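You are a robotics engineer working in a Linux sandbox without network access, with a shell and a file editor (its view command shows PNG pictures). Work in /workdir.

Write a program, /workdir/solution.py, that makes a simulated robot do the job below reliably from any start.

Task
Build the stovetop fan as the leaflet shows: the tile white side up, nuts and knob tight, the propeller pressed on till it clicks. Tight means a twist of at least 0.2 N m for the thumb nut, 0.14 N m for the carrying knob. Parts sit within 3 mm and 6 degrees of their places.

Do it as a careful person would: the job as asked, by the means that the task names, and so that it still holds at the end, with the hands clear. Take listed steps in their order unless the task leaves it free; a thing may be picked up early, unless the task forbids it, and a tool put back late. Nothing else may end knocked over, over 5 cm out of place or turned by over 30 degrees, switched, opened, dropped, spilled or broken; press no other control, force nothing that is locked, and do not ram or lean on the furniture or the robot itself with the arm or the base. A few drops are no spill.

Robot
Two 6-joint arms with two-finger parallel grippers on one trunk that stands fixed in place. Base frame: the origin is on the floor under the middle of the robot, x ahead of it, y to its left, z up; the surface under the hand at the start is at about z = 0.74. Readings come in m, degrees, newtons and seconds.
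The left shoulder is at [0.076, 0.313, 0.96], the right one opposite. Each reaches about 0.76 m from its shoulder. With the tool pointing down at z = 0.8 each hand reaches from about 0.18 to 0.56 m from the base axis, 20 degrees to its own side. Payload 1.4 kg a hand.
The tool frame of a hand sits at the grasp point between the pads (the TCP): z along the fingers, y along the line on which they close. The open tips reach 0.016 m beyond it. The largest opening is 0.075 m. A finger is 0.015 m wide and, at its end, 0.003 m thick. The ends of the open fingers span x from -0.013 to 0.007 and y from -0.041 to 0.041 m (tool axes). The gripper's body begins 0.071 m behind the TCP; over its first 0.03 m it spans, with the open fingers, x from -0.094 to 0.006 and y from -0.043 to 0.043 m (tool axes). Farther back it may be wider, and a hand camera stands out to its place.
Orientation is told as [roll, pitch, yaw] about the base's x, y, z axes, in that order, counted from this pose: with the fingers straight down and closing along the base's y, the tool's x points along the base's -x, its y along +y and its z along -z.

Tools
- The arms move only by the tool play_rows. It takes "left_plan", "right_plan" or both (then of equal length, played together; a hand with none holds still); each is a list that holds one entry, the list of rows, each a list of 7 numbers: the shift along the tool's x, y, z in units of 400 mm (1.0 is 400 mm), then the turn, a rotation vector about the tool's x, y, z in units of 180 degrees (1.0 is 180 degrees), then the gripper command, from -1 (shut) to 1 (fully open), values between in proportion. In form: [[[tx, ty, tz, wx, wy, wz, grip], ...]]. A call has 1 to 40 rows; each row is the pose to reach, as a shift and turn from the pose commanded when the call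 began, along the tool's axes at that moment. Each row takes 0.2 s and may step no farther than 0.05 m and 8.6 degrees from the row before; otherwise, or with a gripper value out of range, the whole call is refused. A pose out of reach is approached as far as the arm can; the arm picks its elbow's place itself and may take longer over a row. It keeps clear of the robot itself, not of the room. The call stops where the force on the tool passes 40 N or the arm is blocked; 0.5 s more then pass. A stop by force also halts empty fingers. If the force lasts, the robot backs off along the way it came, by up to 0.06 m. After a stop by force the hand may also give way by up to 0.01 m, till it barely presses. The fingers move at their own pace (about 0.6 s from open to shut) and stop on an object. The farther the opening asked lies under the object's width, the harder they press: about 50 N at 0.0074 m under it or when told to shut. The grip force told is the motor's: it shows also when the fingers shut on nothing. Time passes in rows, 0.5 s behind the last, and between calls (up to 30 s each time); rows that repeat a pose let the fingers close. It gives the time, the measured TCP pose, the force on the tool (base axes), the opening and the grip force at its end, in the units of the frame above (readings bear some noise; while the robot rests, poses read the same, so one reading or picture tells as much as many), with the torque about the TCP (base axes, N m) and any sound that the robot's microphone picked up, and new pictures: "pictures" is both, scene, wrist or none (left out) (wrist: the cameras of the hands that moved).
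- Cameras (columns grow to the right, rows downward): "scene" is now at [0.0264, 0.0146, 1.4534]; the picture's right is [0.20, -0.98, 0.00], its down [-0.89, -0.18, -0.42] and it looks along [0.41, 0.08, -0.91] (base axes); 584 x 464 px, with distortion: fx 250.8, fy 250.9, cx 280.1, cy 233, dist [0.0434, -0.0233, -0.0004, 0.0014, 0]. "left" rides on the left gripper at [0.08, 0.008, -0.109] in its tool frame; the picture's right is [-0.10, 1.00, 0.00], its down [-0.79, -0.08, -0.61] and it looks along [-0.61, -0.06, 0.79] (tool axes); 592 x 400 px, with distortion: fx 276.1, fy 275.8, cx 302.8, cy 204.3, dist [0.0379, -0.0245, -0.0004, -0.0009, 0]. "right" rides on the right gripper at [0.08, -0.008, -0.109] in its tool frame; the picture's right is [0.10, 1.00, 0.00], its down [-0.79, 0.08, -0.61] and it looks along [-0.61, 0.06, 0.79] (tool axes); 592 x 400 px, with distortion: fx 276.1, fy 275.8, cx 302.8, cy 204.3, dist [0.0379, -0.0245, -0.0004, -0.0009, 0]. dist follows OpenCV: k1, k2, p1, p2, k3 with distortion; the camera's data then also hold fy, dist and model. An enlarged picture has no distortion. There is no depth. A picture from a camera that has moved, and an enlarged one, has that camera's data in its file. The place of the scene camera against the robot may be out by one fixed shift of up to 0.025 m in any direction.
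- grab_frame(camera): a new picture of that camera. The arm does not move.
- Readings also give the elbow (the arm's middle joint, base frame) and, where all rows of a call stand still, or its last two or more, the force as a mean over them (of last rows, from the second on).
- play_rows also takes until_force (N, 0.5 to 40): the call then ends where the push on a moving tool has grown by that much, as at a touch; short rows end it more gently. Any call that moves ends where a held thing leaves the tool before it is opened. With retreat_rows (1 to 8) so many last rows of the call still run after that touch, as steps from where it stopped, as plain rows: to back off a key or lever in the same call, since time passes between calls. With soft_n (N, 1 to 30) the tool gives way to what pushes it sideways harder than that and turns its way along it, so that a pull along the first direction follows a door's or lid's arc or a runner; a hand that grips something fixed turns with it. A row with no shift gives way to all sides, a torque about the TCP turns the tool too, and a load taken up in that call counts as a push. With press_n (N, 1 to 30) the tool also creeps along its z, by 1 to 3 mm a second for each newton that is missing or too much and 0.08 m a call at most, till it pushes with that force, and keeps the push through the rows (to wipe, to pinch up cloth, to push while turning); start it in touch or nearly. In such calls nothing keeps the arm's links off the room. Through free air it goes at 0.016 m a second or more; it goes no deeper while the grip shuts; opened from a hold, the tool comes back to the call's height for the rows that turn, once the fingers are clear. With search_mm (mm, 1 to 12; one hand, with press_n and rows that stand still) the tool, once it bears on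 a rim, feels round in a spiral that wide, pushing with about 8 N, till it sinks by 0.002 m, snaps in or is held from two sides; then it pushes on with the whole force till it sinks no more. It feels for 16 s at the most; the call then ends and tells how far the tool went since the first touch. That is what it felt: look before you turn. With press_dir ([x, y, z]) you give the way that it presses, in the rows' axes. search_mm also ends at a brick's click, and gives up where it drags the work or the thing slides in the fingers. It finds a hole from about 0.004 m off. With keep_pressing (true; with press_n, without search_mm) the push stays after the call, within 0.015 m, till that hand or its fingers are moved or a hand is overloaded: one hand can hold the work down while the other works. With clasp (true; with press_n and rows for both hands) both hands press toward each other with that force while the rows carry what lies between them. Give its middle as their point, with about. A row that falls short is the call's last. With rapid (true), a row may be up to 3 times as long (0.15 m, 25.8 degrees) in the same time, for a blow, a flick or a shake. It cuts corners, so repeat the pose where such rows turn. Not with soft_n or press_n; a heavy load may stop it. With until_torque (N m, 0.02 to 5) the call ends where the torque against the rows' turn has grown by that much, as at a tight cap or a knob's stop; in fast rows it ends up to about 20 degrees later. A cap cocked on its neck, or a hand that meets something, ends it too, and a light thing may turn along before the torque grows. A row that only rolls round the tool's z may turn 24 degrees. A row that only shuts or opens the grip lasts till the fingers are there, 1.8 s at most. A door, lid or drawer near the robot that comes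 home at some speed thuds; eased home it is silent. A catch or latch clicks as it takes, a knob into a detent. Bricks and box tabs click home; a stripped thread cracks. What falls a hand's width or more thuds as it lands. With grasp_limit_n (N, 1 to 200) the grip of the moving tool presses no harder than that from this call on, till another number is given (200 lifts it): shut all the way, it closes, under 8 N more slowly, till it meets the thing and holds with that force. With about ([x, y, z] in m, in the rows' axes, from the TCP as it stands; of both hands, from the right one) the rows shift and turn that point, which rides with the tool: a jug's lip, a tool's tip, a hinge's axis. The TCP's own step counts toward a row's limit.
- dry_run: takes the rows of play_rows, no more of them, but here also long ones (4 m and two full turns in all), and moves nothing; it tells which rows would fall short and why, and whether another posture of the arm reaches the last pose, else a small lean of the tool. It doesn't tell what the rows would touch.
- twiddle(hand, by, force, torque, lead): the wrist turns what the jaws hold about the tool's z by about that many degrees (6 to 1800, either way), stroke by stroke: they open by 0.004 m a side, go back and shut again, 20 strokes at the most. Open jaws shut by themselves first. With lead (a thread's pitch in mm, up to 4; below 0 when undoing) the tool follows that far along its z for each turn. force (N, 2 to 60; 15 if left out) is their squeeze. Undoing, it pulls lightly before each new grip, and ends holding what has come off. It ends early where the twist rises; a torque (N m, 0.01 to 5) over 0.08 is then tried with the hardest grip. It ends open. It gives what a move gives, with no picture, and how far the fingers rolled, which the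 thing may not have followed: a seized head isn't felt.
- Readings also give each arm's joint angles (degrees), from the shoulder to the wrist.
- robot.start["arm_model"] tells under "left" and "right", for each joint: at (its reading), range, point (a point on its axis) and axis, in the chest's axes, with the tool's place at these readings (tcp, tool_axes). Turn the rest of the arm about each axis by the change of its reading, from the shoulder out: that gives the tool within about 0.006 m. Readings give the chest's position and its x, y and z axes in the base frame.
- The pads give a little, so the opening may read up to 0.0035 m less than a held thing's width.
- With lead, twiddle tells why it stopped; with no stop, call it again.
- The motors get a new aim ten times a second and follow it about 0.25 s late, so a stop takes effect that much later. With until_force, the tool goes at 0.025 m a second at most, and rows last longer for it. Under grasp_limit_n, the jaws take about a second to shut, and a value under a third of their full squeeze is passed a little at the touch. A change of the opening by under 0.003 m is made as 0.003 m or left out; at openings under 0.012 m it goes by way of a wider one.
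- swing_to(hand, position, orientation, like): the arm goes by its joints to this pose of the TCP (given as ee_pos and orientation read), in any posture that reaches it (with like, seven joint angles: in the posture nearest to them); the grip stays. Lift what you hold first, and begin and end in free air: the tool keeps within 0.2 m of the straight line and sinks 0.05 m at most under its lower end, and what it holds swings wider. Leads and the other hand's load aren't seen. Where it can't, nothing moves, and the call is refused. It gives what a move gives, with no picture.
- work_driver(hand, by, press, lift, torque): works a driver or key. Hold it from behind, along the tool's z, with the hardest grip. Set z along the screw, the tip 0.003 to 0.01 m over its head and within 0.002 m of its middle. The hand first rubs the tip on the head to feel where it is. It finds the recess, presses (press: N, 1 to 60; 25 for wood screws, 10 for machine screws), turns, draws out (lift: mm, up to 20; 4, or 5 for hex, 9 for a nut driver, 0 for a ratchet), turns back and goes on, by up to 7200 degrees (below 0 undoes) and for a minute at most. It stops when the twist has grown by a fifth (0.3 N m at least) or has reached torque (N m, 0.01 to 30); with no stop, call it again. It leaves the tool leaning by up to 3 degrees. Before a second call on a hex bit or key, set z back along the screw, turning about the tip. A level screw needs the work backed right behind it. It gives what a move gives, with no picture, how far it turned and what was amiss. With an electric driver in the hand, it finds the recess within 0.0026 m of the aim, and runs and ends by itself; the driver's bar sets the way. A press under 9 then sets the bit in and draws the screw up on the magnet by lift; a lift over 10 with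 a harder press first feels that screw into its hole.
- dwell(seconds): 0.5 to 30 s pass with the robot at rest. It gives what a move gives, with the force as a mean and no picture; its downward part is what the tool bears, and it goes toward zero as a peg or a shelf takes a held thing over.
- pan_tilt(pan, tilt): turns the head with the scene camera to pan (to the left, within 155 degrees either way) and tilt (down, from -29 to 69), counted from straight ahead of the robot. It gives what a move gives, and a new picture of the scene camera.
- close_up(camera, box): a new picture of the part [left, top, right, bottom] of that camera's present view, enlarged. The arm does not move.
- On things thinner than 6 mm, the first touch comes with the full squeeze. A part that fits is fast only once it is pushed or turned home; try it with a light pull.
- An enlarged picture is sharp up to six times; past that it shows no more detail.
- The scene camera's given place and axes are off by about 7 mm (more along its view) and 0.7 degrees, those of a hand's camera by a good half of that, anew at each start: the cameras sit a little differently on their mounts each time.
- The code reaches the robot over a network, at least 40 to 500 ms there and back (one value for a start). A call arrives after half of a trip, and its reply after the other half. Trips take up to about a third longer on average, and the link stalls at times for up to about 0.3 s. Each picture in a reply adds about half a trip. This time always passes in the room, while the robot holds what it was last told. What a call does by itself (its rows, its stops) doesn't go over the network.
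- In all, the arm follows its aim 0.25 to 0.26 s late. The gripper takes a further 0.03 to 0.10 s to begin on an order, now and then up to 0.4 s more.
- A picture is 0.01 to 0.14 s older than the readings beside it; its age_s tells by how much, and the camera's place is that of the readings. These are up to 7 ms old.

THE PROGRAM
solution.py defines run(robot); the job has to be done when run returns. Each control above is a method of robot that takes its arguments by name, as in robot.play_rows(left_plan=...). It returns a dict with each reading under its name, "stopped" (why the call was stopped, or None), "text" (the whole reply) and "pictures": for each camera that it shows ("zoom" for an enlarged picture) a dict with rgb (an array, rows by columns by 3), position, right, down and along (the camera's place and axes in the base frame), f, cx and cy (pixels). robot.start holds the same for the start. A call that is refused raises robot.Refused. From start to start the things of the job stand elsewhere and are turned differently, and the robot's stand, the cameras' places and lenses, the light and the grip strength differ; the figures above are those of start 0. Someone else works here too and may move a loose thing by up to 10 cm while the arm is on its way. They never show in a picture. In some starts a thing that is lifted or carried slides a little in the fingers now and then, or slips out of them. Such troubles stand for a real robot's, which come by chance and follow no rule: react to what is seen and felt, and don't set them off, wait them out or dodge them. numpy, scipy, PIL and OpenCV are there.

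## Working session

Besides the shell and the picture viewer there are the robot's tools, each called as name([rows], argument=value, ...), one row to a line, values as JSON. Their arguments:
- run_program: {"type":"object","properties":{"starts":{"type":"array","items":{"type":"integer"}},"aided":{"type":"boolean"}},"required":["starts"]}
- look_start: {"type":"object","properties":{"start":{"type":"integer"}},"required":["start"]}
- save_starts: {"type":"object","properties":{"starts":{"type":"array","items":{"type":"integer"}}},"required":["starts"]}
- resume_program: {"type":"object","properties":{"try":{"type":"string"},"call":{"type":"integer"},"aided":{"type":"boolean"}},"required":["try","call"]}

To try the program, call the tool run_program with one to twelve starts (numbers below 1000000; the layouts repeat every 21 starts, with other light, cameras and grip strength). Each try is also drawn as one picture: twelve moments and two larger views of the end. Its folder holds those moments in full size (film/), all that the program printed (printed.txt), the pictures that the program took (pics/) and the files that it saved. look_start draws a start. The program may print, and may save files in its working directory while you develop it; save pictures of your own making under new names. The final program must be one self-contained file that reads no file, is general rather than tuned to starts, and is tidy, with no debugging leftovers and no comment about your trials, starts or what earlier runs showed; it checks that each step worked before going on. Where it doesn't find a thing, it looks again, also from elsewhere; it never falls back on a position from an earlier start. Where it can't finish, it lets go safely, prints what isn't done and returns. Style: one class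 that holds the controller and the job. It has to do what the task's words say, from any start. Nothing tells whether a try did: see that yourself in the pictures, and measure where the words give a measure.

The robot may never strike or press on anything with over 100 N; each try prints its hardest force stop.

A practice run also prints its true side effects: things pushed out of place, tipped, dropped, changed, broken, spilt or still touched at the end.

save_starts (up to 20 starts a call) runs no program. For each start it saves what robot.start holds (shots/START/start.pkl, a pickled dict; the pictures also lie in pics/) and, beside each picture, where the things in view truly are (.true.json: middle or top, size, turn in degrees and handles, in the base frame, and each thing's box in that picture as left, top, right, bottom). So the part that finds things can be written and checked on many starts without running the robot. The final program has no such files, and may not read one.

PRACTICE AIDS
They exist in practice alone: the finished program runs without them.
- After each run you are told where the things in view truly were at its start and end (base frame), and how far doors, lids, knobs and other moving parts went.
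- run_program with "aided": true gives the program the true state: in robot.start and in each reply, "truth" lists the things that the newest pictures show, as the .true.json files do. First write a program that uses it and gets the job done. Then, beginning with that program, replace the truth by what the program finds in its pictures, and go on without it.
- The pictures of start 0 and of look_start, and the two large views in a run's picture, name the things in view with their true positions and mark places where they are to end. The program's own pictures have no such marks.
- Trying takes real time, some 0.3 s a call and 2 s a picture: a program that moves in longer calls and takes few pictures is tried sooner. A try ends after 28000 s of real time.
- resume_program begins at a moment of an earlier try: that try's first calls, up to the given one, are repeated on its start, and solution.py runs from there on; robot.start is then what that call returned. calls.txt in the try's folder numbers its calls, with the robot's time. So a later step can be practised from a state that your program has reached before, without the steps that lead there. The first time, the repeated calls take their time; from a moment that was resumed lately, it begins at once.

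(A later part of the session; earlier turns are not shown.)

View /workdir/tmp/m.png

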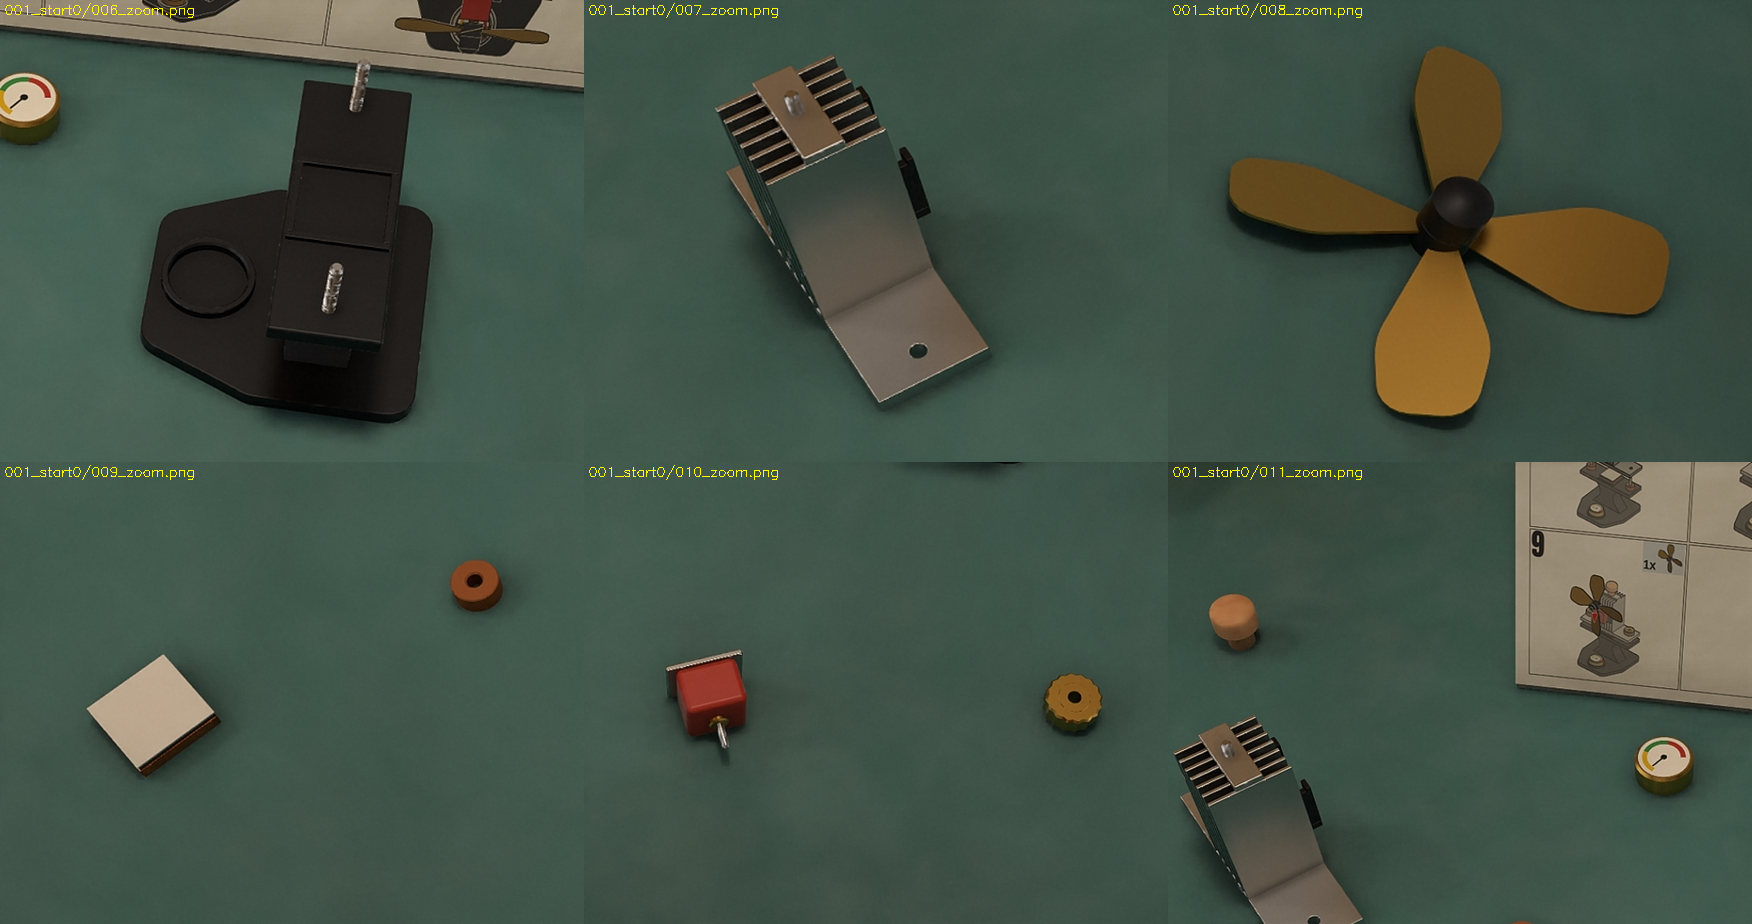

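View /workdir/tmp/m2.png

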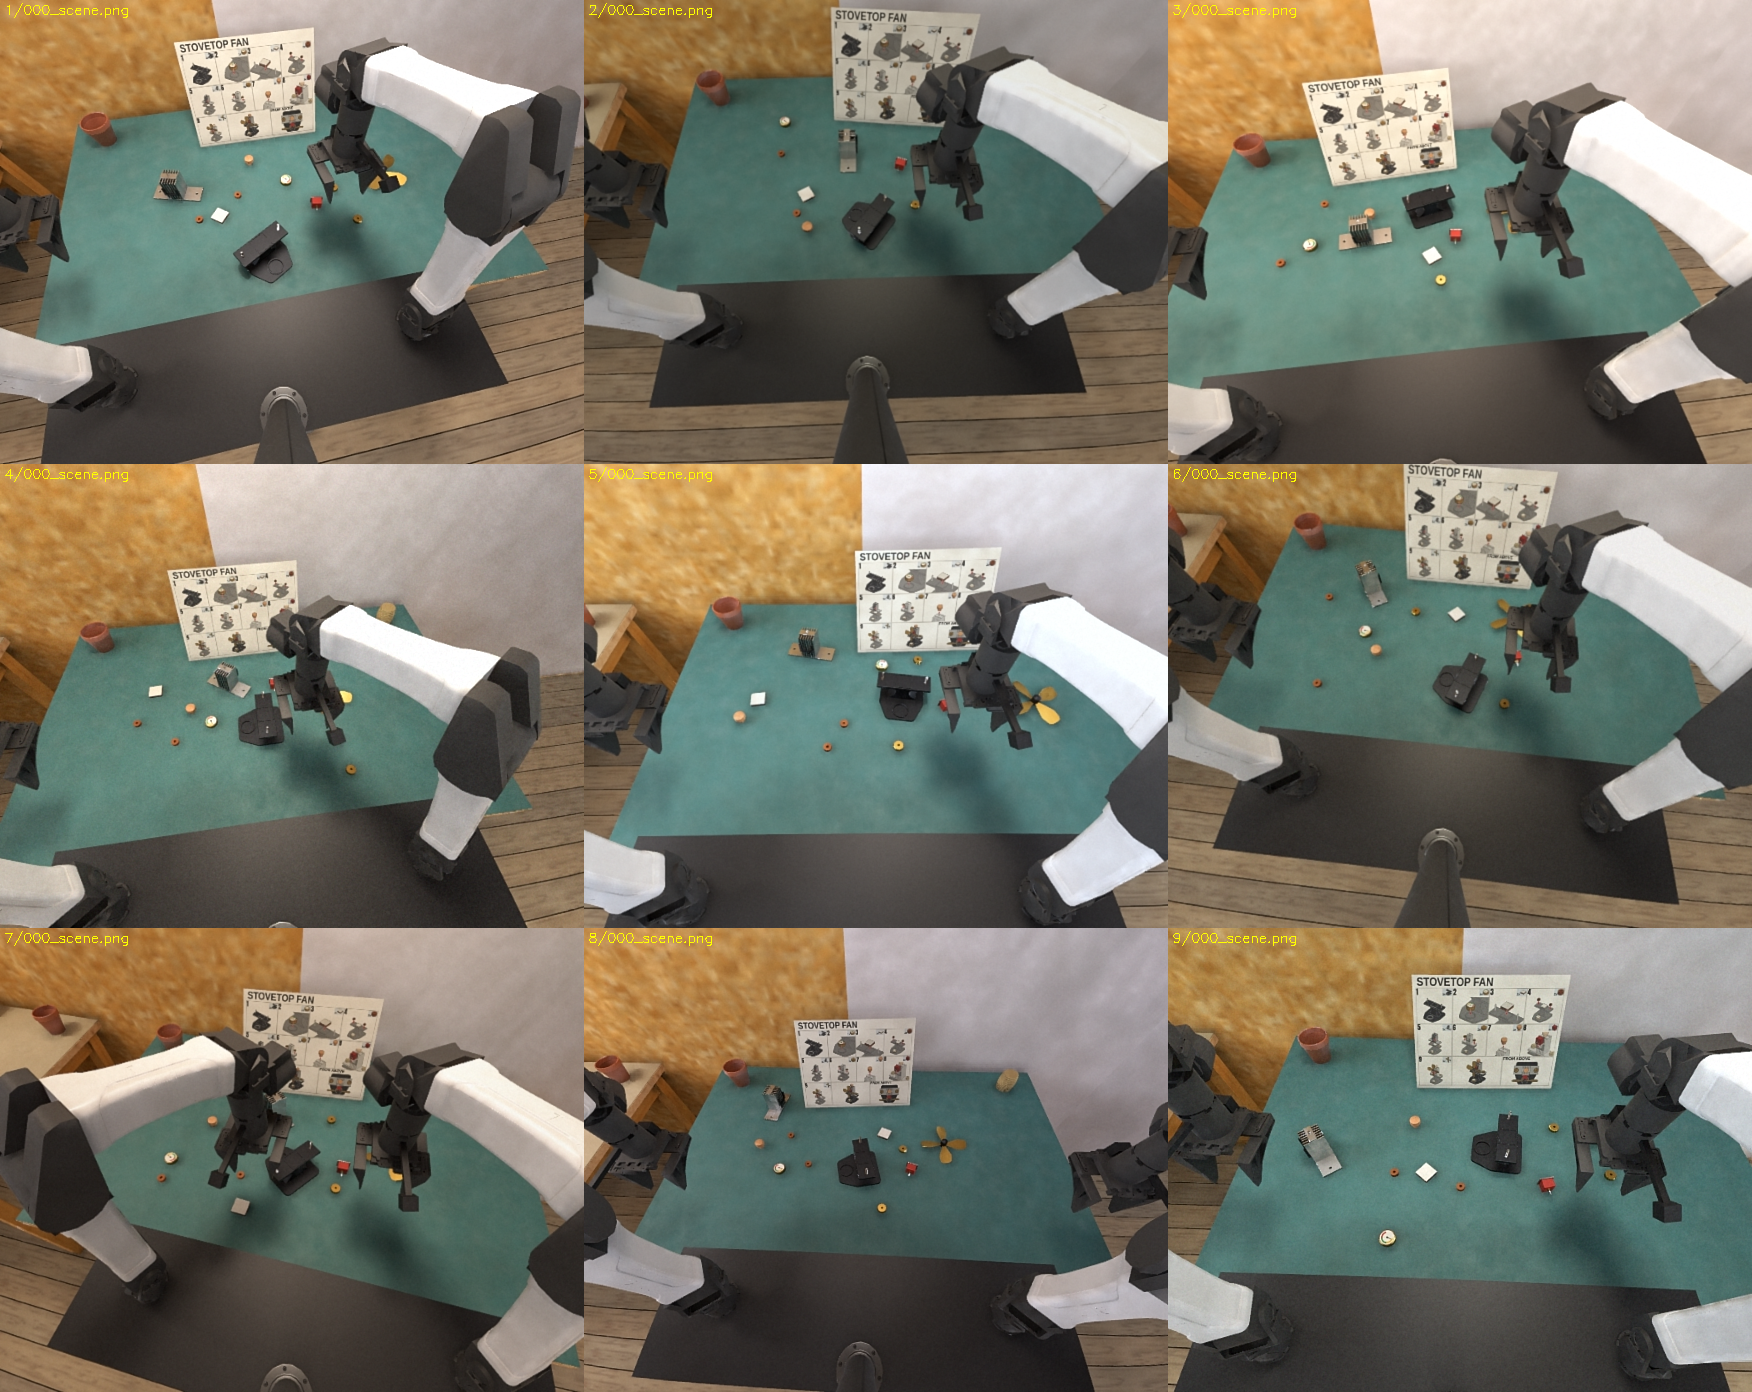

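save_starts(starts=[20,21,42,22,1000])

```text
shots/20: start.pkl, pics/000_scene.true.json, pics/000_right.true.json, pics/000_left.true.json
shots/21: start.pkl, pics/000_scene.true.json, pics/000_right.true.json, pics/000_left.true.json
shots/42: start.pkl, pics/000_scene.true.json, pics/000_right.true.json, pics/000_left.true.json
shots/22: start.pkl, pics/000_scene.true.json, pics/000_right.true.json, pics/000_left.true.json
shots/1000: start.pkl, pics/000_scene.true.json, pics/000_right.true.json, pics/000_left.true.json
```

```bash
cd /workdir; python3 - <<'EOF'
import json,pickle,numpy as np
sizes={}
for s in list(range(21))+[21,42,22,1000]:
    t=json.load(open(f'shots/{s}/pics/000_scene.true.json'))['things']
    out=[]
    for x in t:
        c=np.array(x['centre'][:2]); dl=np.linalg.norm(c-[.06,.3]); dr=np.linalg.norm(c-[.06,-.3])
        out.append(f"{x['name'].split()[-1][:5]} {'L' if dl<dr else 'R'}{min(dl,dr):.2f}")
        sizes.setdefault(x['name'],set()).add((tuple(x['size']),x['tilt'],tuple(x['foot_top_z'])))
    print(s,' '.join(out))
print(sizes)
for s in (0,21,42,1,22,20):
    t=json.load(open(f'shots/{s}/pics/000_scene.true.json'))['things']
    d=pickle.load(open(f'shots/{s}/start.pkl','rb'))
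    print(s,[(x['centre'][:2],x['yaw']) for x in t][:4], d['left_ee_pos'], d['head pan, tilt'])
    for c,p in d['pictures'].items(): print('   ',c,{k:v for k,v in p.items() if k in('f','fy','cx','cy','dist','position')},p['rgb'].shape)
EOF
```

```text
0 foot L0.61 therm L0.65 tile L0.29 block L0.53 motor L0.37 space L0.49 space L0.35 nut R0.40 nut R0.32 knob L0.72 prope R0.46
1 foot R0.37 therm R0.54 tile L0.47 block L0.53 motor R0.40 space L0.56 space L0.44 nut R0.45 nut R0.32 knob R0.67 prope R0.50
2 foot R0.41 therm L0.70 tile L0.42 block L0.61 motor R0.52 space L0.35 space L0.56 nut R0.33 nut R0.37 knob L0.31 prope R0.52
3 foot R0.63 therm L0.45 tile R0.48 block L0.47 motor R0.48 space L0.41 space L0.60 nut R0.41 nut R0.39 knob L0.55 prope R0.51
4 foot L0.50 therm L0.45 tile L0.57 block L0.61 motor R0.59 space L0.46 space L0.38 nut R0.23 nut R0.32 knob L0.49 prope R0.49
5 foot R0.52 therm R0.66 tile L0.49 block L0.69 motor R0.46 space L0.47 space L0.39 nut R0.39 nut R0.65 knob L0.42 prope R0.52
6 foot R0.43 therm L0.46 tile L0.62 block L0.64 motor R0.43 space L0.60 space L0.29 nut L0.57 nut R0.31 knob L0.39 prope R0.58
7 foot L0.44 therm L0.37 tile L0.26 block L0.59 motor R0.49 space L0.31 space L0.34 nut L0.67 nut R0.44 knob L0.50 prope R0.51
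8 foot L0.48 therm L0.39 tile R0.61 block L0.68 motor R0.43 space L0.42 space L0.54 nut R0.52 nut R0.36 knob L0.49 prope R0.52
9 foot R0.50 therm L0.25 tile L0.45 block L0.44 motor R0.36 space R0.45 space L0.41 nut R0.54 nut R0.41 knob L0.58 prope R0.53
10 foot L0.47 therm L0.45 tile L0.26 block L0.67 motor R0.49 space L0.62 space L0.66 nut R0.46 nut R0.36 knob L0.54 prope R0.62
11 foot L0.53 therm L0.45 tile L0.49 block L0.66 motor R0.47 space L0.34 space L0.59 nut R0.40 nut R0.55 knob L0.38 prope R0.49
12 foot L0.53 therm R0.56 tile L0.39 block L0.47 motor R0.49 space L0.60 space L0.44 nut R0.33 nut R0.63 knob L0.53 prope R0.47
13 foot R0.39 therm L0.60 tile L0.43 block L0.65 motor R0.48 space L0.62 space L0.52 nut R0.33 nut R0.31 knob R0.65 prope R0.49
14 foot L0.52 therm R0.44 tile L0.43 block L0.59 motor R0.47 space L0.26 space L0.35 nut R0.31 nut R0.39 knob L0.32 prope R0.57
15 foot R0.62 therm L0.35 tile L0.51 block L0.49 motor R0.44 space L0.36 space L0.67 nut L0.46 nut R0.42 knob L0.44 prope R0.52
16 foot L0.39 therm L0.40 tile L0.71 block L0.58 motor R0.45 space L0.60 space L0.48 nut R0.45 nut R0.47 knob L0.48 prope R0.67
17 foot R0.57 therm L0.45 tile R0.36 block L0.59 motor R0.43 space L0.44 space L0.64 nut R0.57 nut R0.33 knob R0.50 prope R0.48
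18 foot R0.63 therm L0.53 tile L0.39 block L0.53 motor R0.48 space L0.63 space L0.66 nut L0.52 nut R0.43 knob L0.29 prope R0.48
19 foot L0.59 therm L0.35 tile R0.41 block L0.53 motor R0.48 space L0.34 space L0.49 nut L0.45 nut R0.38 knob L0.48 prope R0.43
20 foot L0.58 therm R0.40 tile L0.38 block L0.58 motor R0.44 space L0.33 space L0.47 nut R0.68 nut R0.40 knob L0.37 prope R0.60
21 foot L0.61 therm L0.65 tile L0.29 block L0.53 motor L0.37 space L0.49 space L0.35 nut R0.40 nut R0.32 prope R0.46
42 foot L0.61 therm L0.65 tile L0.29 block L0.53 motor L0.37 space L0.49 space L0.35 nut R0.40 nut R0.32 knob L0.72 prope R0.46
22 foot R0.37 therm R0.54 tile L0.47 block L0.53 motor R0.40 space L0.56 space L0.44 nut R0.45 nut R0.32 knob R0.67 prope R0.50
1000 foot R0.39 therm L0.60 tile L0.43 block L0.65 motor R0.48 space L0.62 space L0.52 nut R0.33 nut R0.31 knob R0.65 prope R0.49
{'fan foot': {((0.15, 0.137, 0.103), 0, (0.74, 0.843))}, 'round thermometer': {((0.038, 0.038, 0.015), 0, (0.74, 0.755))}, 'thermo tile': {((0.04, 0.04, 0.01), 0, (0.74, 0.75))}, 'finned block': {((0.15, 0.059, 0.101), 0, (0.74, 0.841))}, 'fan motor': {((0.038, 0.03, 0.043), 90, (0.74, 0.77))}, 'insulating spacer': {((0.022, 0.022, 0.01), 0, (0.74, 0.75))}, 'thumb nut': {((0.027, 0.027, 0.014), 0, (0.74, 0.754))}, 'carrying knob': {((0.03, 0.03, 0.029), 0, (0.74, 0.769))}, 'propeller': {((0.16, 0.16, 0.031), 0, (0.74, 0.771))}}
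0 [([0.605, 0.02], -178.0), ([0.696, 0.173], -50.0), ([0.322, 0.418], -35.0), ([0.577, 0.395], 45.0)] [0.2447, 0.4838, 0.9946] [11.4, 65.4]
    scene {'position': array([0.0264, 0.0146, 1.4534]), 'f': 250.8, 'cx': 280.1, 'cy': 233.0, 'fy': 250.9, 'dist': array([ 0.0434, -0.0233, -0.0004,  0.0014,  0.    ])} (464, 584, 3)
    right {'position': array([ 0.202 , -0.4463,  1.118 ]), 'f': 276.1, 'cx': 302.8, 'cy': 204.3, 'fy': 275.8, 'dist': array([ 0.0379, -0.0245, -0.0004, -0.0009,  0.    ])} (400, 592, 3)
    left {'position': array([0.165 , 0.4907, 1.1052]), 'f': 276.1, 'cx': 302.8, 'cy': 204.3, 'fy': 275.8, 'dist': array([ 0.0379, -0.0245, -0.0004, -0.0009,  0.    ])} (400, 592, 3)
21 [([0.605, 0.02], -178.0), ([0.696, 0.173], -50.0), ([0.322, 0.418], -35.0), ([0.577, 0.395], 45.0)] [0.3236, 0.232, 1.004] [11.9, 58.5]
    scene {'position': array([0.0378, 0.0177, 1.463 ]), 'f': 275.6, 'cx': 280.1, 'cy': 233.0, 'fy': 275.6, 'dist': array([ 0.0434, -0.0233, -0.0004,  0.0014,  0.    ])} (464, 584, 3)
    right {'position': array([ 0.1761, -0.1009,  1.108 ]), 'f': 276.1, 'cx': 302.8, 'cy': 204.3, 'fy': 275.8, 'dist': array([ 0.0379, -0.0245, -0.0004, -0.0009,  0.    ])} (400, 592, 3)
    left {'position': array([0.2433, 0.2391, 1.1122]), 'f': 276.1, 'cx': 302.8, 'cy': 204.3, 'fy': 275.8, 'dist': array([ 0.0379, -0.0245, -0.0004, -0.0009,  0.    ])} (400, 592, 3)
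42 [([0.605, 0.02], -178.0), ([0.696, 0.173], -50.0), ([0.322, 0.418], -35.0), ([0.577, 0.395], 45.0)] [0.2434, 0.4825, 0.976] [2.7, 53.0]
    scene {'position': array([0.0479, 0.0044, 1.4716]), 'f': 304.8, 'cx': 280.1, 'cy': 233.0, 'fy': 304.8, 'dist': array([ 0.0434, -0.0233, -0.0004,  0.0014,  0.    ])} (464, 584, 3)
    right {'position': array([ 0.2001, -0.4444,  1.0846]), 'f': 276.1, 'cx': 302.8, 'cy': 204.3, 'fy': 275.8, 'dist': array([ 0.0379, -0.0245, -0.0004, -0.0009,  0.    ])} (400, 592, 3)
    left {'position': array([0.1645, 0.49  , 1.0869]), 'f': 276.1, 'cx': 302.8, 'cy': 204.3, 'fy': 275.8, 'dist': array([ 0.0379, -0.0245, -0.0004, -0.0009,  0.    ])} (400, 592, 3)
1 [([0.314, -0.025], -60.0), ([0.57, -0.135], -151.0), ([0.479, 0.093], -38.0), ([0.587, 0.217], -105.0)] [0.2949, 0.4064, 0.9766] [-12.1, 63.0]
    scene {'position': array([ 0.0305, -0.0164,  1.4567]), 'f': 268.0, 'cx': 280.1, 'cy': 233.0, 'fy': 268.1, 'dist': array([ 0.0434, -0.0233, -0.0004,  0.0014,  0.    ])} (464, 584, 3)
    right {'position': array([ 0.2517, -0.223 ,  1.0866]), 'f': 276.1, 'cx': 302.8, 'cy': 204.3, 'fy': 275.8, 'dist': array([ 0.0379, -0.0245, -0.0004, -0.0009,  0.    ])} (400, 592, 3)
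    left {'position': array([0.2173, 0.4133, 1.0887]), 'f': 276.1, 'cx': 302.8, 'cy': 204.3, 'fy': 275.8, 'dist': array([ 0.0379, -0.0245, -0.0004, -0.0009,  0.    ])} (400, 592, 3)
22 [([0.314, -0.025], -60.0), ([0.57, -0.135], -151.0), ([0.479, 0.093], -38.0), ([0.587, 0.217], -105.0)] [0.2949, 0.4061, 0.9766] [-4.7, 61.3]
    scene {'position': array([ 0.0347, -0.0066,  1.4589]), 'f': 244.9, 'cx': 280.1, 'cy': 233.0, 'fy': 244.9, 'dist': array([ 0.0434, -0.0233, -0.0004,  0.0014,  0.    ])} (464, 584, 3)
    right {'position': array([ 0.25  , -0.2265,  1.0866]), 'f': 276.1, 'cx': 302.8, 'cy': 204.3, 'fy': 275.8, 'dist': array([ 0.0379, -0.0245, -0.0004, -0.0009,  0.    ])} (400, 592, 3)
    left {'position': array([0.217 , 0.4129, 1.0887]), 'f': 276.1, 'cx': 302.8, 'cy': 204.3, 'fy': 275.8, 'dist': array([ 0.0379, -0.0245, -0.0004, -0.0009,  0.    ])} (400, 592, 3)
20 [([0.566, 0.007], -158.0), ([0.385, -0.064], 10.0), ([0.329, 0.027], 147.0), ([0.64, 0.249], 134.0)] [0.2755, 0.442, 0.9752] [-6.4, 61.0]
    scene {'position': array([ 0.035 , -0.0091,  1.4593]), 'f': 273.6, 'cx': 280.1, 'cy': 233.0, 'fy': 273.6, 'dist': array([ 0.0434, -0.0233, -0.0004,  0.0014,  0.    ])} (464, 584, 3)
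    right {'position': array([ 0.2493, -0.227 ,  1.0862]), 'f': 276.1, 'cx': 302.8, 'cy': 204.3, 'fy': 275.8, 'dist': array([ 0.0379, -0.0245, -0.0004, -0.0009,  0.    ])} (400, 592, 3)
    left {'position': array([0.1965, 0.4481, 1.0865]), 'f': 276.1, 'cx': 302.8, 'cy': 204.3, 'fy': 275.8, 'dist': array([ 0.0379, -0.0245, -0.0004, -0.0009,  0.    ])} (400, 592, 3)
```

```bash
cd /workdir; cat > kin.py <<'EOF'
import numpy as np, pickle
from scipy.spatial.transform import Rotation as Rot
R0=np.diag([-1.,1,-1])
def rot(axis,deg): 
    a=np.array(axis,float); return Rot.from_rotvec(a/np.linalg.norm(a)*np.radians(deg)).as_matrix()
def fk(m,q,chest=np.array([0,0,.96])):
    R=np.eye(3);p=np.zeros(3);pts=[]
    for j in range(7):
        pts.append(R@np.array(m['point'][j])+p+chest)
        if j==2: continue
        Rj=rot(m['axis'][j],q[j]-m['at'][j]);c=np.array(m['point'][j])
        p=p+R@(c-Rj@c);R=R@Rj
    return R@np.array(m['tcp'])+p+chest,R@np.array(m['tool_axes']).T,pts
if __name__=='__main__':
    np.set_printoptions(precision=4,suppress=True)
    for s in (0,1,7):
      d=pickle.load(open(f'shots/{s}/start.pkl','rb'))
      for h in ('left','right'):
        m=d['arm_model'][h]
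        for q in ([0,0,0,90,0,90,0],):
            p,R,pts=fk(m,q); print(h,q,p,'\n',R,'\n',np.array(pts))
    m=d['arm_model']['left']
    for h in ('left','right'):
      m=d['arm_model'][h]
      for j in (0,1,3,4,5,6):
        q=np.array([0,0,0,90,0,90,0.]);p0,Ra,_=fk(m,q);q[j]+=1;p,Rb,_=fk(m,q);print(h,j,Rot.from_matrix(Rb@Ra.T).as_rotvec(degrees=True))
EOF
python3 kin.py
```

```text
left [0, 0, 0, 90, 0, 90, 0] [0.5653 0.3    1.2401] 
 [[-0.      0.0001  1.    ]
 [-0.      1.     -0.0001]
 [-1.     -0.      0.0001]] 
 [[0.06   0.3    0.9191]
 [0.08   0.3    0.96  ]
 [0.08   0.3    0.96  ]
 [0.08   0.2999 1.224 ]
 [0.325  0.2999 1.284 ]
 [0.399  0.3    1.3236]
 [0.4343 0.3    1.284 ]]
right [0, 0, 0, 90, 0, 90, 0] [ 0.5653 -0.3001  1.24  ] 
 [[-0.      0.0001  1.    ]
 [-0.0001  1.     -0.    ]
 [-1.     -0.0001 -0.    ]] 
 [[ 0.06   -0.3     0.9191]
 [ 0.0799 -0.3     0.96  ]
 [ 0.0799 -0.3     0.96  ]
 [ 0.08   -0.3     1.224 ]
 [ 0.325  -0.3     1.284 ]
 [ 0.399  -0.3     1.3236]
 [ 0.4343 -0.3001  1.284 ]]
left [0, 0, 0, 90, 0, 90, 0] [0.5653 0.3001 1.24  ] 
 [[-0.0001 -0.0001  1.    ]
 [-0.      1.      0.0001]
 [-1.      0.     -0.0001]] 
 [[0.06   0.3    0.9191]
 [0.08   0.3    0.96  ]
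 [0.08   0.3    0.96  ]
 [0.08   0.3    1.224 ]
 [0.325  0.3    1.284 ]
 [0.399  0.3    1.3235]
 [0.4343 0.3    1.284 ]]
right [0, 0, 0, 90, 0, 90, 0] [ 0.5653 -0.3     1.24  ] 
 [[-0.      0.      1.    ]
 [-0.      1.0001 -0.0001]
 [-1.0001 -0.     -0.    ]] 
 [[ 0.06   -0.3     0.9191]
 [ 0.08   -0.3     0.96  ]
 [ 0.08   -0.3     0.96  ]
 [ 0.08   -0.3     1.224 ]
 [ 0.325  -0.2999  1.284 ]
 [ 0.399  -0.3     1.3235]
 [ 0.4343 -0.3     1.284 ]]
left [0, 0, 0, 90, 0, 90, 0] [0.5652 0.2999 1.24  ] 
 [[-0.      0.      1.    ]
 [-0.0001  1.     -0.    ]
 [-1.     -0.      0.    ]] 
 [[0.06   0.3    0.9191]
 [0.0799 0.3    0.96  ]
 [0.0799 0.3    0.96  ]
 [0.08   0.3    1.224 ]
 [0.325  0.3    1.284 ]
 [0.399  0.3    1.3236]
 [0.4343 0.2999 1.284 ]]
right [0, 0, 0, 90, 0, 90, 0] [ 0.5653 -0.3001  1.24  ] 
 [[-0.      0.0001  1.    ]
 [-0.0001  1.     -0.    ]
 [-1.     -0.     -0.0001]] 
 [[ 0.06   -0.3     0.9191]
 [ 0.08   -0.3     0.96  ]
 [ 0.08   -0.3     0.96  ]
 [ 0.08   -0.3     1.224 ]
 [ 0.325  -0.3     1.284 ]
 [ 0.399  -0.3     1.3235]
 [ 0.4343 -0.3001  1.2841]]
left 0 [-0.  0. -1.]
left 1 [ 0.0001  1.     -0.    ]
left 3 [0.0001 1.     0.    ]
left 4 [0.0001 1.     0.    ]
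left 5 [ 0.0001 -0.      1.    ]
left 6 [-1.  0. -0.]
right 0 [ 0. -0.  1.]
right 1 [0. 1. 0.]
right 3 [0. 1. 0.]
right 4 [0. 1. 0.]
right 5 [-0.0001  0.     -1.    ]
right 6 [ 1.     -0.     -0.0001]
```

```bash
cd /workdir; cat >> kin.py <<'EOF'
def ik(side,p,R):
    sg=1 if side=='left' else -1
    W=p-0.1663*R[:,2]-0.044*R[:,0]
    d=W-np.array([.06,.3*sg,.96]); a=np.arctan2(d[1],d[0])
    L=rot([0,0,1],-np.degrees(a))@R
    z=L[:,2]; b=np.arcsin(np.clip(z[1],-1,1)); P=np.arctan2(-z[2],z[0])
    M=(rot([0,1,0],np.degrees(P))@rot([0,0,1],np.degrees(b))).T@L
    c=np.arctan2(M[2,1],M[1,1])
    r=np.hypot(d[0],d[1])-.02-.074*np.cos(P); h=d[2]+.074*np.sin(P)
    D=np.hypot(r,h); l1=.264;l2=np.hypot(.245,.06)
    if D>l1+l2: return None
    bend=np.arccos((D*D-l1*l1-l2*l2)/(2*l1*l2))
    q2=np.arctan2(r,h)-np.arctan2(l2*np.sin(bend),l1+l2*np.cos(bend))
    q3=bend+np.arctan2(.06,.245)
    q4=P-q2-(q3-np.pi/2)
    q=np.degrees([-sg*a,q2,0,q3,q4,np.pi/2+sg*b,-sg*c])
    return q
LO=np.array([-148,-88,-1,2,-88,2,-118]);HI=np.array([173,118,1,175,88,178,118])
def ok(q): return q is not None and (q>=LO).all() and (q<=HI).all()
def tool(yaw,tilt,roll=0): return rot([0,0,1],yaw)@rot([0,1,0],-tilt)@rot([1,0,0],roll)@R0
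EOF
cat > t.py <<'EOF'
from kin import *
np.set_printoptions(precision=3,suppress=True,linewidth=200)
d=pickle.load(open(f'shots/0/start.pkl','rb'))
for h in ('left','right'):
    p,R,_=fk(d['arm_model'][h],[20,30,0,70,40,60,50]); print(ik(h,p,R))
for z in (0.75,0.80,0.86,0.92):
  print('z',z,' rows tilt; cols yaw rel. to the radial'); yaws=[0,30,60,75,90,105,120,135,150,165,180]
  print('     ',yaws)
  for t in (-70,-60,-50,-40,-30,-20,-10,0,10,20,30,40,50,60):
    row=[]
    for y in yaws:
        rs=[r for r in np.arange(.1,.8,.005) if ok(ik('left',np.array([.06+r,.3,z]),tool(y,t)))]
        row.append(f'{min(rs):.2f}-{max(rs):.2f}' if rs else '    -    ')
    print(f'{t:4d}',' '.join(row))
EOF
python3 t.py
```

```text
[19.993 30.013  0.    69.974 40.012 59.991 49.997]
[19.991 30.009  0.    70.001 39.998 59.994 49.986]
z 0.75  rows tilt; cols yaw rel. to the radial
      [0, 30, 60, 75, 90, 105, 120, 135, 150, 165, 180]
 -70 0.10-0.17 0.10-0.19 0.10-0.24 0.10-0.30 0.10-0.40 0.10-0.52 0.10-0.50 0.10-0.30 0.10-0.22 0.10-0.18     -    
 -60 0.10-0.21 0.10-0.23 0.10-0.30 0.10-0.37 0.10-0.45 0.10-0.54 0.10-0.62 0.10-0.32 0.10-0.23 0.10-0.17     -    
 -50 0.10-0.26 0.10-0.28 0.10-0.35 0.10-0.41 0.10-0.48 0.10-0.55 0.10-0.62 0.10-0.33 0.10-0.22 0.10-0.15     -    
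 -40 0.10-0.31 0.10-0.33 0.10-0.40 0.10-0.45 0.10-0.50 0.10-0.55 0.10-0.61 0.10-0.34 0.10-0.13 0.10-0.11     -    
 -30 0.10-0.36 0.10-0.38 0.10-0.43 0.10-0.47 0.10-0.51 0.10-0.56 0.10-0.60 0.10-0.32     -         -         -    
 -20 0.10-0.41 0.10-0.42 0.10-0.46 0.10-0.49 0.10-0.52 0.10-0.56 0.10-0.59 0.16-0.28     -         -         -    
 -10 0.10-0.45 0.10-0.46 0.10-0.49 0.10-0.51 0.10-0.53 0.10-0.55 0.12-0.57 0.15-0.21     -         -         -    
   0 0.10-0.49 0.10-0.50 0.10-0.51 0.10-0.52 0.10-0.53 0.11-0.55 0.12-0.56 0.13-0.13     -         -         -    
  10 0.10-0.53 0.10-0.53 0.10-0.53 0.10-0.53 0.10-0.54 0.10-0.54 0.10-0.31     -         -         -         -    
  20 0.14-0.58 0.14-0.57 0.12-0.56 0.11-0.55 0.10-0.53 0.10-0.52     -         -         -         -         -    
  30 0.19-0.62 0.17-0.61 0.13-0.57 0.10-0.55 0.10-0.53 0.25-0.51     -         -         -         -         -    
  40 0.23-0.66 0.21-0.64 0.10-0.59 0.12-0.56 0.18-0.52     -         -         -         -         -         -    
  50 0.26-0.69 0.23-0.67 0.13-0.61 0.17-0.56 0.29-0.51     -         -         -         -         -         -    
  60 0.33-0.72 0.25-0.70 0.17-0.62 0.24-0.56 0.46-0.49     -         -         -         -         -         -    
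z 0.8  rows tilt; cols yaw rel. to the radial
      [0, 30, 60, 75, 90, 105, 120, 135, 150, 165, 180]
 -70 0.10-0.16 0.10-0.17 0.10-0.23 0.10-0.29 0.10-0.39 0.10-0.54 0.10-0.50 0.10-0.30 0.10-0.22 0.10-0.17     -    
 -60 0.10-0.20 0.10-0.22 0.10-0.28 0.10-0.35 0.10-0.45 0.10-0.55 0.10-0.62 0.10-0.32 0.10-0.19 0.10-0.15     -    
 -50 0.10-0.24 0.10-0.26 0.10-0.34 0.10-0.40 0.10-0.48 0.10-0.55 0.10-0.62 0.10-0.33 0.10-0.15 0.10-0.12     -    
 -40 0.10-0.29 0.10-0.31 0.10-0.38 0.10-0.44 0.10-0.50 0.10-0.56 0.10-0.61 0.10-0.34 0.10-0.11     -         -    
 -30 0.10-0.34 0.10-0.36 0.10-0.42 0.10-0.47 0.10-0.51 0.10-0.56 0.10-0.60 0.10-0.32     -         -         -    
 -20 0.10-0.40 0.10-0.41 0.10-0.46 0.10-0.49 0.10-0.52 0.10-0.55 0.10-0.59 0.10-0.28     -         -         -    
 -10 0.10-0.44 0.10-0.45 0.10-0.48 0.10-0.50 0.10-0.52 0.10-0.55 0.10-0.57 0.10-0.21     -         -         -    
   0 0.10-0.49 0.10-0.49 0.10-0.51 0.10-0.52 0.10-0.53 0.10-0.54 0.10-0.55 0.10-0.13     -         -         -    
  10 0.10-0.53 0.10-0.53 0.10-0.53 0.10-0.53 0.10-0.53 0.10-0.53 0.10-0.31     -         -         -         -    
  20 0.10-0.57 0.10-0.57 0.10-0.55 0.10-0.54 0.10-0.53 0.10-0.52     -         -         -         -         -    
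  30 0.15-0.61 0.13-0.60 0.10-0.57 0.10-0.55 0.10-0.52 0.25-0.50     -         -         -         -         -    
  40 0.21-0.65 0.18-0.64 0.10-0.59 0.12-0.55 0.18-0.52     -         -         -         -         -         -    
  50 0.26-0.69 0.22-0.67 0.13-0.61 0.17-0.56 0.29-0.50     -         -         -         -         -         -    
  60 0.30-0.72 0.26-0.70 0.17-0.62 0.24-0.56 0.46-0.47     -         -         -         -         -         -    
z 0.86  rows tilt; cols yaw rel. to the radial
      [0, 30, 60, 75, 90, 105, 120, 135, 150, 165, 180]
 -70 0.10-0.13 0.10-0.14 0.10-0.19 0.10-0.25 0.10-0.36 0.10-0.54 0.10-0.50 0.10-0.30 0.10-0.19 0.10-0.16     -    
 -60 0.10-0.16 0.10-0.18 0.10-0.24 0.10-0.32 0.10-0.43 0.10-0.55 0.10-0.62 0.10-0.32 0.10-0.18 0.10-0.14     -    
 -50 0.10-0.20 0.10-0.22 0.10-0.30 0.10-0.37 0.10-0.47 0.10-0.55 0.10-0.62 0.10-0.33 0.10-0.18 0.10-0.12     -    
 -40 0.10-0.25 0.10-0.27 0.10-0.35 0.10-0.42 0.10-0.49 0.10-0.55 0.10-0.61 0.10-0.34 0.10-0.21 0.10-0.12     -    
 -30 0.10-0.31 0.10-0.33 0.10-0.40 0.10-0.45 0.10-0.50 0.10-0.55 0.10-0.59 0.10-0.32 0.10-0.19 0.10-0.14     -    
 -20 0.10-0.37 0.10-0.38 0.10-0.43 0.10-0.47 0.10-0.51 0.10-0.54 0.10-0.58 0.10-0.28 0.10-0.16 0.10-0.12     -    
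 -10 0.10-0.42 0.10-0.43 0.10-0.47 0.10-0.49 0.10-0.51 0.10-0.54 0.10-0.56 0.10-0.21 0.10-0.12     -         -    
   0 0.10-0.47 0.10-0.48 0.10-0.49 0.10-0.50 0.10-0.51 0.10-0.53 0.10-0.54 0.10-0.13     -         -         -    
  10 0.10-0.51 0.10-0.51 0.10-0.51 0.10-0.51 0.10-0.51 0.10-0.51 0.10-0.31     -         -         -         -    
  20 0.10-0.56 0.10-0.55 0.10-0.54 0.10-0.53 0.10-0.51 0.10-0.49     -         -         -         -         -    
  30 0.10-0.60 0.10-0.59 0.10-0.56 0.10-0.53 0.10-0.51 0.25-0.47     -         -         -         -         -    
  40 0.11-0.64 0.10-0.63 0.10-0.58 0.12-0.54 0.18-0.50     -         -         -         -         -         -    
  50 0.16-0.68 0.10-0.66 0.13-0.60 0.17-0.55 0.29-0.48     -         -         -         -         -         -    
  60 0.27-0.72 0.13-0.70 0.17-0.62 0.24-0.55     -         -         -         -         -         -         -    
z 0.92  rows tilt; cols yaw rel. to the radial
      [0, 30, 60, 75, 90, 105, 120, 135, 150, 165, 180]
 -70     -         -     0.10-0.11 0.10-0.16 0.10-0.27 0.10-0.54 0.10-0.50 0.10-0.30 0.10-0.21 0.10-0.16     -    
 -60     -         -     0.10-0.15 0.10-0.23 0.10-0.38 0.10-0.54 0.10-0.62 0.10-0.32 0.10-0.23 0.10-0.17     -    
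 -50 0.10-0.12 0.10-0.14 0.10-0.22 0.10-0.31 0.10-0.43 0.10-0.54 0.10-0.61 0.10-0.33 0.10-0.22 0.10-0.18     -    
 -40 0.10-0.17 0.10-0.20 0.10-0.29 0.10-0.37 0.10-0.46 0.10-0.54 0.10-0.59 0.10-0.34 0.10-0.21 0.13-0.16     -    
 -30 0.10-0.24 0.10-0.26 0.10-0.34 0.10-0.40 0.10-0.47 0.10-0.53 0.10-0.58 0.10-0.32 0.10-0.19 0.13-0.14     -    
 -20 0.10-0.31 0.10-0.33 0.10-0.39 0.10-0.43 0.10-0.48 0.10-0.52 0.10-0.56 0.10-0.28 0.10-0.16 0.11-0.12     -    
 -10 0.10-0.38 0.10-0.39 0.10-0.43 0.10-0.45 0.10-0.48 0.10-0.51 0.10-0.53 0.10-0.21 0.10-0.12     -         -    
   0 0.10-0.44 0.10-0.45 0.10-0.46 0.10-0.47 0.10-0.48 0.10-0.49 0.10-0.51 0.10-0.13     -         -         -    
  10 0.10-0.49 0.10-0.49 0.10-0.49 0.10-0.49 0.10-0.48 0.10-0.48 0.10-0.31     -         -         -         -    
  20 0.10-0.54 0.10-0.53 0.10-0.51 0.10-0.50 0.10-0.48 0.10-0.45     -         -         -         -         -    
  30 0.10-0.58 0.10-0.57 0.10-0.54 0.10-0.51 0.10-0.47 0.25-0.42     -         -         -         -         -    
  40 0.10-0.63 0.10-0.61 0.10-0.56 0.12-0.52 0.18-0.46     -         -         -         -         -         -    
  50 0.13-0.67 0.11-0.65 0.13-0.58 0.17-0.53 0.29-0.43     -         -         -         -         -         -    
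  60 0.17-0.71 0.13-0.68 0.17-0.60 0.24-0.53     -         -         -         -         -         -         -    /workdir/kin.py:38: RuntimeWarning: invalid value encountered in arccos
  bend=np.arccos((D*D-l1*l1-l2*l2)/(2*l1*l2))
```

```bash
cd /workdir; cat > solution.py <<'EOF'
import numpy as np, cv2, pickle, os, time, sys
from scipy.spatial.transform import Rotation as Rot
np.set_printoptions(precision=4,suppress=True,linewidth=200)
R0=np.diag([-1.,1,-1])
def rot(axis,deg): 
    a=np.array(axis,float); return Rot.from_rotvec(a/np.linalg.norm(a)*np.radians(deg)).as_matrix()
def tool(yaw,tilt,roll=0): return rot([0,0,1],yaw)@rot([0,1,0],-tilt)@rot([1,0,0],roll)@R0
def rpy(R): return Rot.from_matrix(R@R0.T).as_euler('xyz',degrees=True)
def pose(r,h): return np.array(r[h+'_ee_pos']),Rot.from_euler('xyz',r[h+'_orientation'],degrees=True).as_matrix()@R0
def run(robot):
    print(os.getcwd(), os.listdir('.'), os.path.exists('/workdir/kin.py'), os.cpu_count(), [m for m in dir(robot) if m[0]!='_'])
    t0=time.time()
    h='left'
    def show(tag,r,p,R):
        pm,Rm=pose(r,h)
        print(f"{tag} t={r['time']:.1f} real={time.time()-t0:.1f} err",np.round((pm-p)*1000,1),np.round(Rot.from_matrix(Rm@R.T).as_rotvec(degrees=True),1),'F',r[h+'_ft_force'],r[h+'_wrist_torque'],r[h+'_joint angles'],r['stopped'])
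    p=np.array([.33,.12,.92]);R=tool(-30,0)
    r=robot.swing_to(hand=h,position=list(p),orientation=list(rpy(R)));print(r['text']);show('swing',r,p,R)
    r=robot.dwell(seconds=1);show('dwell',r,p,R);print(r['text'])
    def mv(d,n=1,rv=(0,0,0),hold=0,**k):
        nonlocal p,R
        d=np.array(d)/1000;dl=R.T@d;rl=R.T@np.array(rv,float)
        rows=[list(dl*(i+1)/n/.4)+list(rl*(i+1)/n/180)+[1.] for i in range(n)]
        rows+=[rows[-1]]*hold
        r=robot.play_rows(**{h+'_plan':[rows]},**k);p=p+d;R=R@Rot.from_rotvec(rl,degrees=True).as_matrix();show(f'mv {d*1000} {rv}',r,p,R);return r
    r=mv([0,0,0]);print(r['text'])
    for ax in range(3):
        for s in (1,-1):
            for i in range(6):
                d=np.zeros(3);d[ax]=s*1.0;mv(d)
    for d in ([30,0,0],[-30,0,0],[0,30,0],[0,-30,0],[0,0,30],[0,0,-30]):
        mv(d,3); 
    r=robot.dwell(seconds=2);show('dwell',r,p,R)
    for ax in range(3):
        for s in (1,1,1,-1,-1,-1):
            d=np.zeros(3);d[ax]=s*1.0;mv([0,0,0],rv=d)
    r=mv([0,0,0],pictures='both')
    print(r['pictures']['left'].keys(), {k:v for k,v in r['pictures']['left'].items() if k!='rgb'})
    r=robot.close_up(camera='scene',box=[180,150,330,270]);print(time.time()-t0)
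    r=robot.close_up(camera='left',box=[200,130,400,265]);print(time.time()-t0,r['text'],{k:v for k,v in r['pictures']['zoom'].items() if k!='rgb'},r['pictures']['zoom']['rgb'].shape)
    r=robot.dry_run(left_plan=[[[0,0,.1,0,0,0,1],[-1.5,0,0,0,0,0,1]]]);print(r['text'])
EOF
```

```text
(no output)
```

run_program(starts=[8], aided=true)

```text
start 8: the program ran to its end; ended at 58 s after 68 calls; force stops 0; side effects: none; picture: runs/004_start8/film.png
truly, at the start (base frame, m): fan foot middle [0.461, 0.035, 0.791], turned -168.0 degrees; round thermometer middle [0.45, 0.301, 0.747], turned 53.0 degrees; thermo tile middle [0.619, -0.054, 0.745], turned -114.0 degrees; finned block middle [0.741, 0.372, 0.79], turned -10.0 degrees; fan motor middle [0.458, -0.14, 0.755], turned -108.0 degrees; insulating spacer middle [0.474, 0.208, 0.745], turned -70.0 degrees; insulating spacer middle [0.596, 0.293, 0.745], turned 28.0 degrees; thumb nut middle [0.548, -0.119, 0.747], turned 11.0 degrees; thumb nut middle [0.323, -0.047, 0.747], turned -25.0 degrees; carrying knob middle [0.545, 0.391, 0.754], turned 33.0 degrees; propeller middle [0.578, -0.266, 0.755], turned 1.0 degrees
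truly, at the end (base frame, m): fan foot middle [0.461, 0.035, 0.791], turned -168.0 degrees; round thermometer middle [0.45, 0.301, 0.747], turned 53.0 degrees; thermo tile middle [0.619, -0.054, 0.745], turned -114.0 degrees; finned block middle [0.741, 0.372, 0.79], turned -10.0 degrees; fan motor middle [0.458, -0.14, 0.755], turned -108.0 degrees; insulating spacer middle [0.474, 0.208, 0.745], turned -70.0 degrees; insulating spacer middle [0.596, 0.293, 0.745], turned 28.0 degrees; thumb nut middle [0.548, -0.119, 0.747], turned 11.0 degrees; thumb nut middle [0.323, -0.047, 0.747], turned -25.0 degrees; carrying knob middle [0.545, 0.391, 0.754], turned 33.0 degrees; propeller middle [0.578, -0.266, 0.755], turned 1.0 degrees
-0.8, -0.1, -0.4] [0.01, 0.04, 0.04] [33.1, 23.3, 0.0, 89.8, 68.2, 89.4, 3.2] None
mv [0. 0. 0.] [ 0. -1.  0.] t=51.3 real=30.9 err [ 0.3 -0.7  1.7] [0.1 0.1 0.2] F [1.6, -1.2, 1.1] [0.05, 0.02, -0.02] [33.1, 23.3, 0.0, 89.9, 67.8, 89.5, 3.3] None
mv [0. 0. 0.] [ 0. -1.  0.] t=52.1 real=31.4 err [-0.4 -1.  -0.5] [0.2 1.1 0. ] F [1.5, -1.8, 1.0] [-0.04, 0.02, -0.01] [33.3, 23.2, 0.0, 90.5, 67.2, 89.6, 3.3] None
mv [0. 0. 0.] [0. 0. 1.] t=52.9 real=31.9 err [ 0.2 -1.1 -1. ] [ 0.1  0.8 -0.8] F [3.2, -1.2, 0.5] [-0.02, 0.08, -0.04] [33.2, 23.2, 0.0, 90.6, 66.9, 89.6, 3.4] None
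mv [0. 0. 0.] [0. 0. 1.] t=53.6 real=32.4 err [-0.3 -1.3 -1.9] [ 0.1  0.8 -1.1] F [3.0, -1.9, 0.5] [-0.01, 0.04, -0.05] [33.2, 23.2, 0.0, 90.8, 66.7, 89.6, 4.0] None
mv [0. 0. 0.] [0. 0. 1.] t=54.4 real=32.8 err [-0.5 -1.7 -2. ] [ 0.1  0.8 -1. ] F [1.9, -1.0, 0.5] [0.02, 0.04, -0.03] [33.1, 23.2, 0.0, 90.8, 66.7, 89.6, 5.1] None
mv [0. 0. 0.] [ 0.  0. -1.] t=55.2 real=33.3 err [-0.5 -2.1 -2. ] [0.1 0.8 0.2] F [2.4, -1.4, -0.3] [-0.04, 0.06, 0.0] [33.1, 23.2, 0.0, 90.8, 66.7, 89.6, 5.3] None
mv [0. 0. 0.] [ 0.  0. -1.] t=56.0 real=33.8 err [-0.7 -2.3 -2. ] [0.1 0.8 0.9] F [2.4, -1.4, 0.1] [0.01, 0.06, 0.03] [33.2, 23.2, 0.0, 90.8, 66.7, 89.6, 5.1] None
mv [0. 0. 0.] [ 0.  0. -1.] t=56.8 real=34.5 err [-0.8 -2.2 -2. ] [0.1 0.8 1.2] F [2.0, -1.6, 0.9] [-0.01, 0.09, 0.06] [33.3, 23.2, 0.0, 90.8, 66.7, 89.6, 4.5] None
mv [0. 0. 0.] (0, 0, 0) t=57.6 real=35.7 err [-0.8 -2.1 -2. ] [0.1 0.8 1. ] F [2.2, -1.2, -0.4] [-0.01, 0.03, 0.07] [33.3, 23.2, 0.0, 90.9, 66.7, 89.6, 4.3] None
dict_keys(['position', 'right', 'down', 'along', 'f', 'cx', 'cy', 'fy', 'dist', 'model', 'age_s', 'rgb']) {'position': array([0.2645, 0.163 , 1.0295]), 'right': array([ 0.5673,  0.8235, -0.0079]), 'down': array([ 0.661 , -0.4495,  0.6009]), 'along': array([ 0.4913, -0.3461, -0.7994]), 'f': 276.1, 'cx': 302.8, 'cy': 204.3, 'fy': 275.8, 'dist': array([ 0.0379, -0.0245, -0.0004, -0.0009,  0.    ]), 'model': 'radial', 'age_s': 0.051}
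36.14721179008484
36.54861330986023 2.96 times; it has an f, cx and cy of its own {'position': array([0.2644, 0.163 , 1.0295]), 'right': array([ 0.5673,  0.8235, -0.0079]), 'down': array([ 0.661 , -0.4496,  0.6009]), 'along': array([ 0.4913, -0.3461, -0.7994]), 'f': 816.9, 'cx': 303.9, 'cy': 219.4, 'age_s': 0.026} (399, 592, 3)
left hand would fall short: row 2 (row 2: joint 4 at its end (1 is at the shoulder); short by 0.466 m and 0.0 degrees; no clear posture reaches the last pose from here)
```

```bash
cd /workdir; cat runs/002*/printed.txt
```

```text
cat: 'runs/002*/printed.txt': No such file or directory
```

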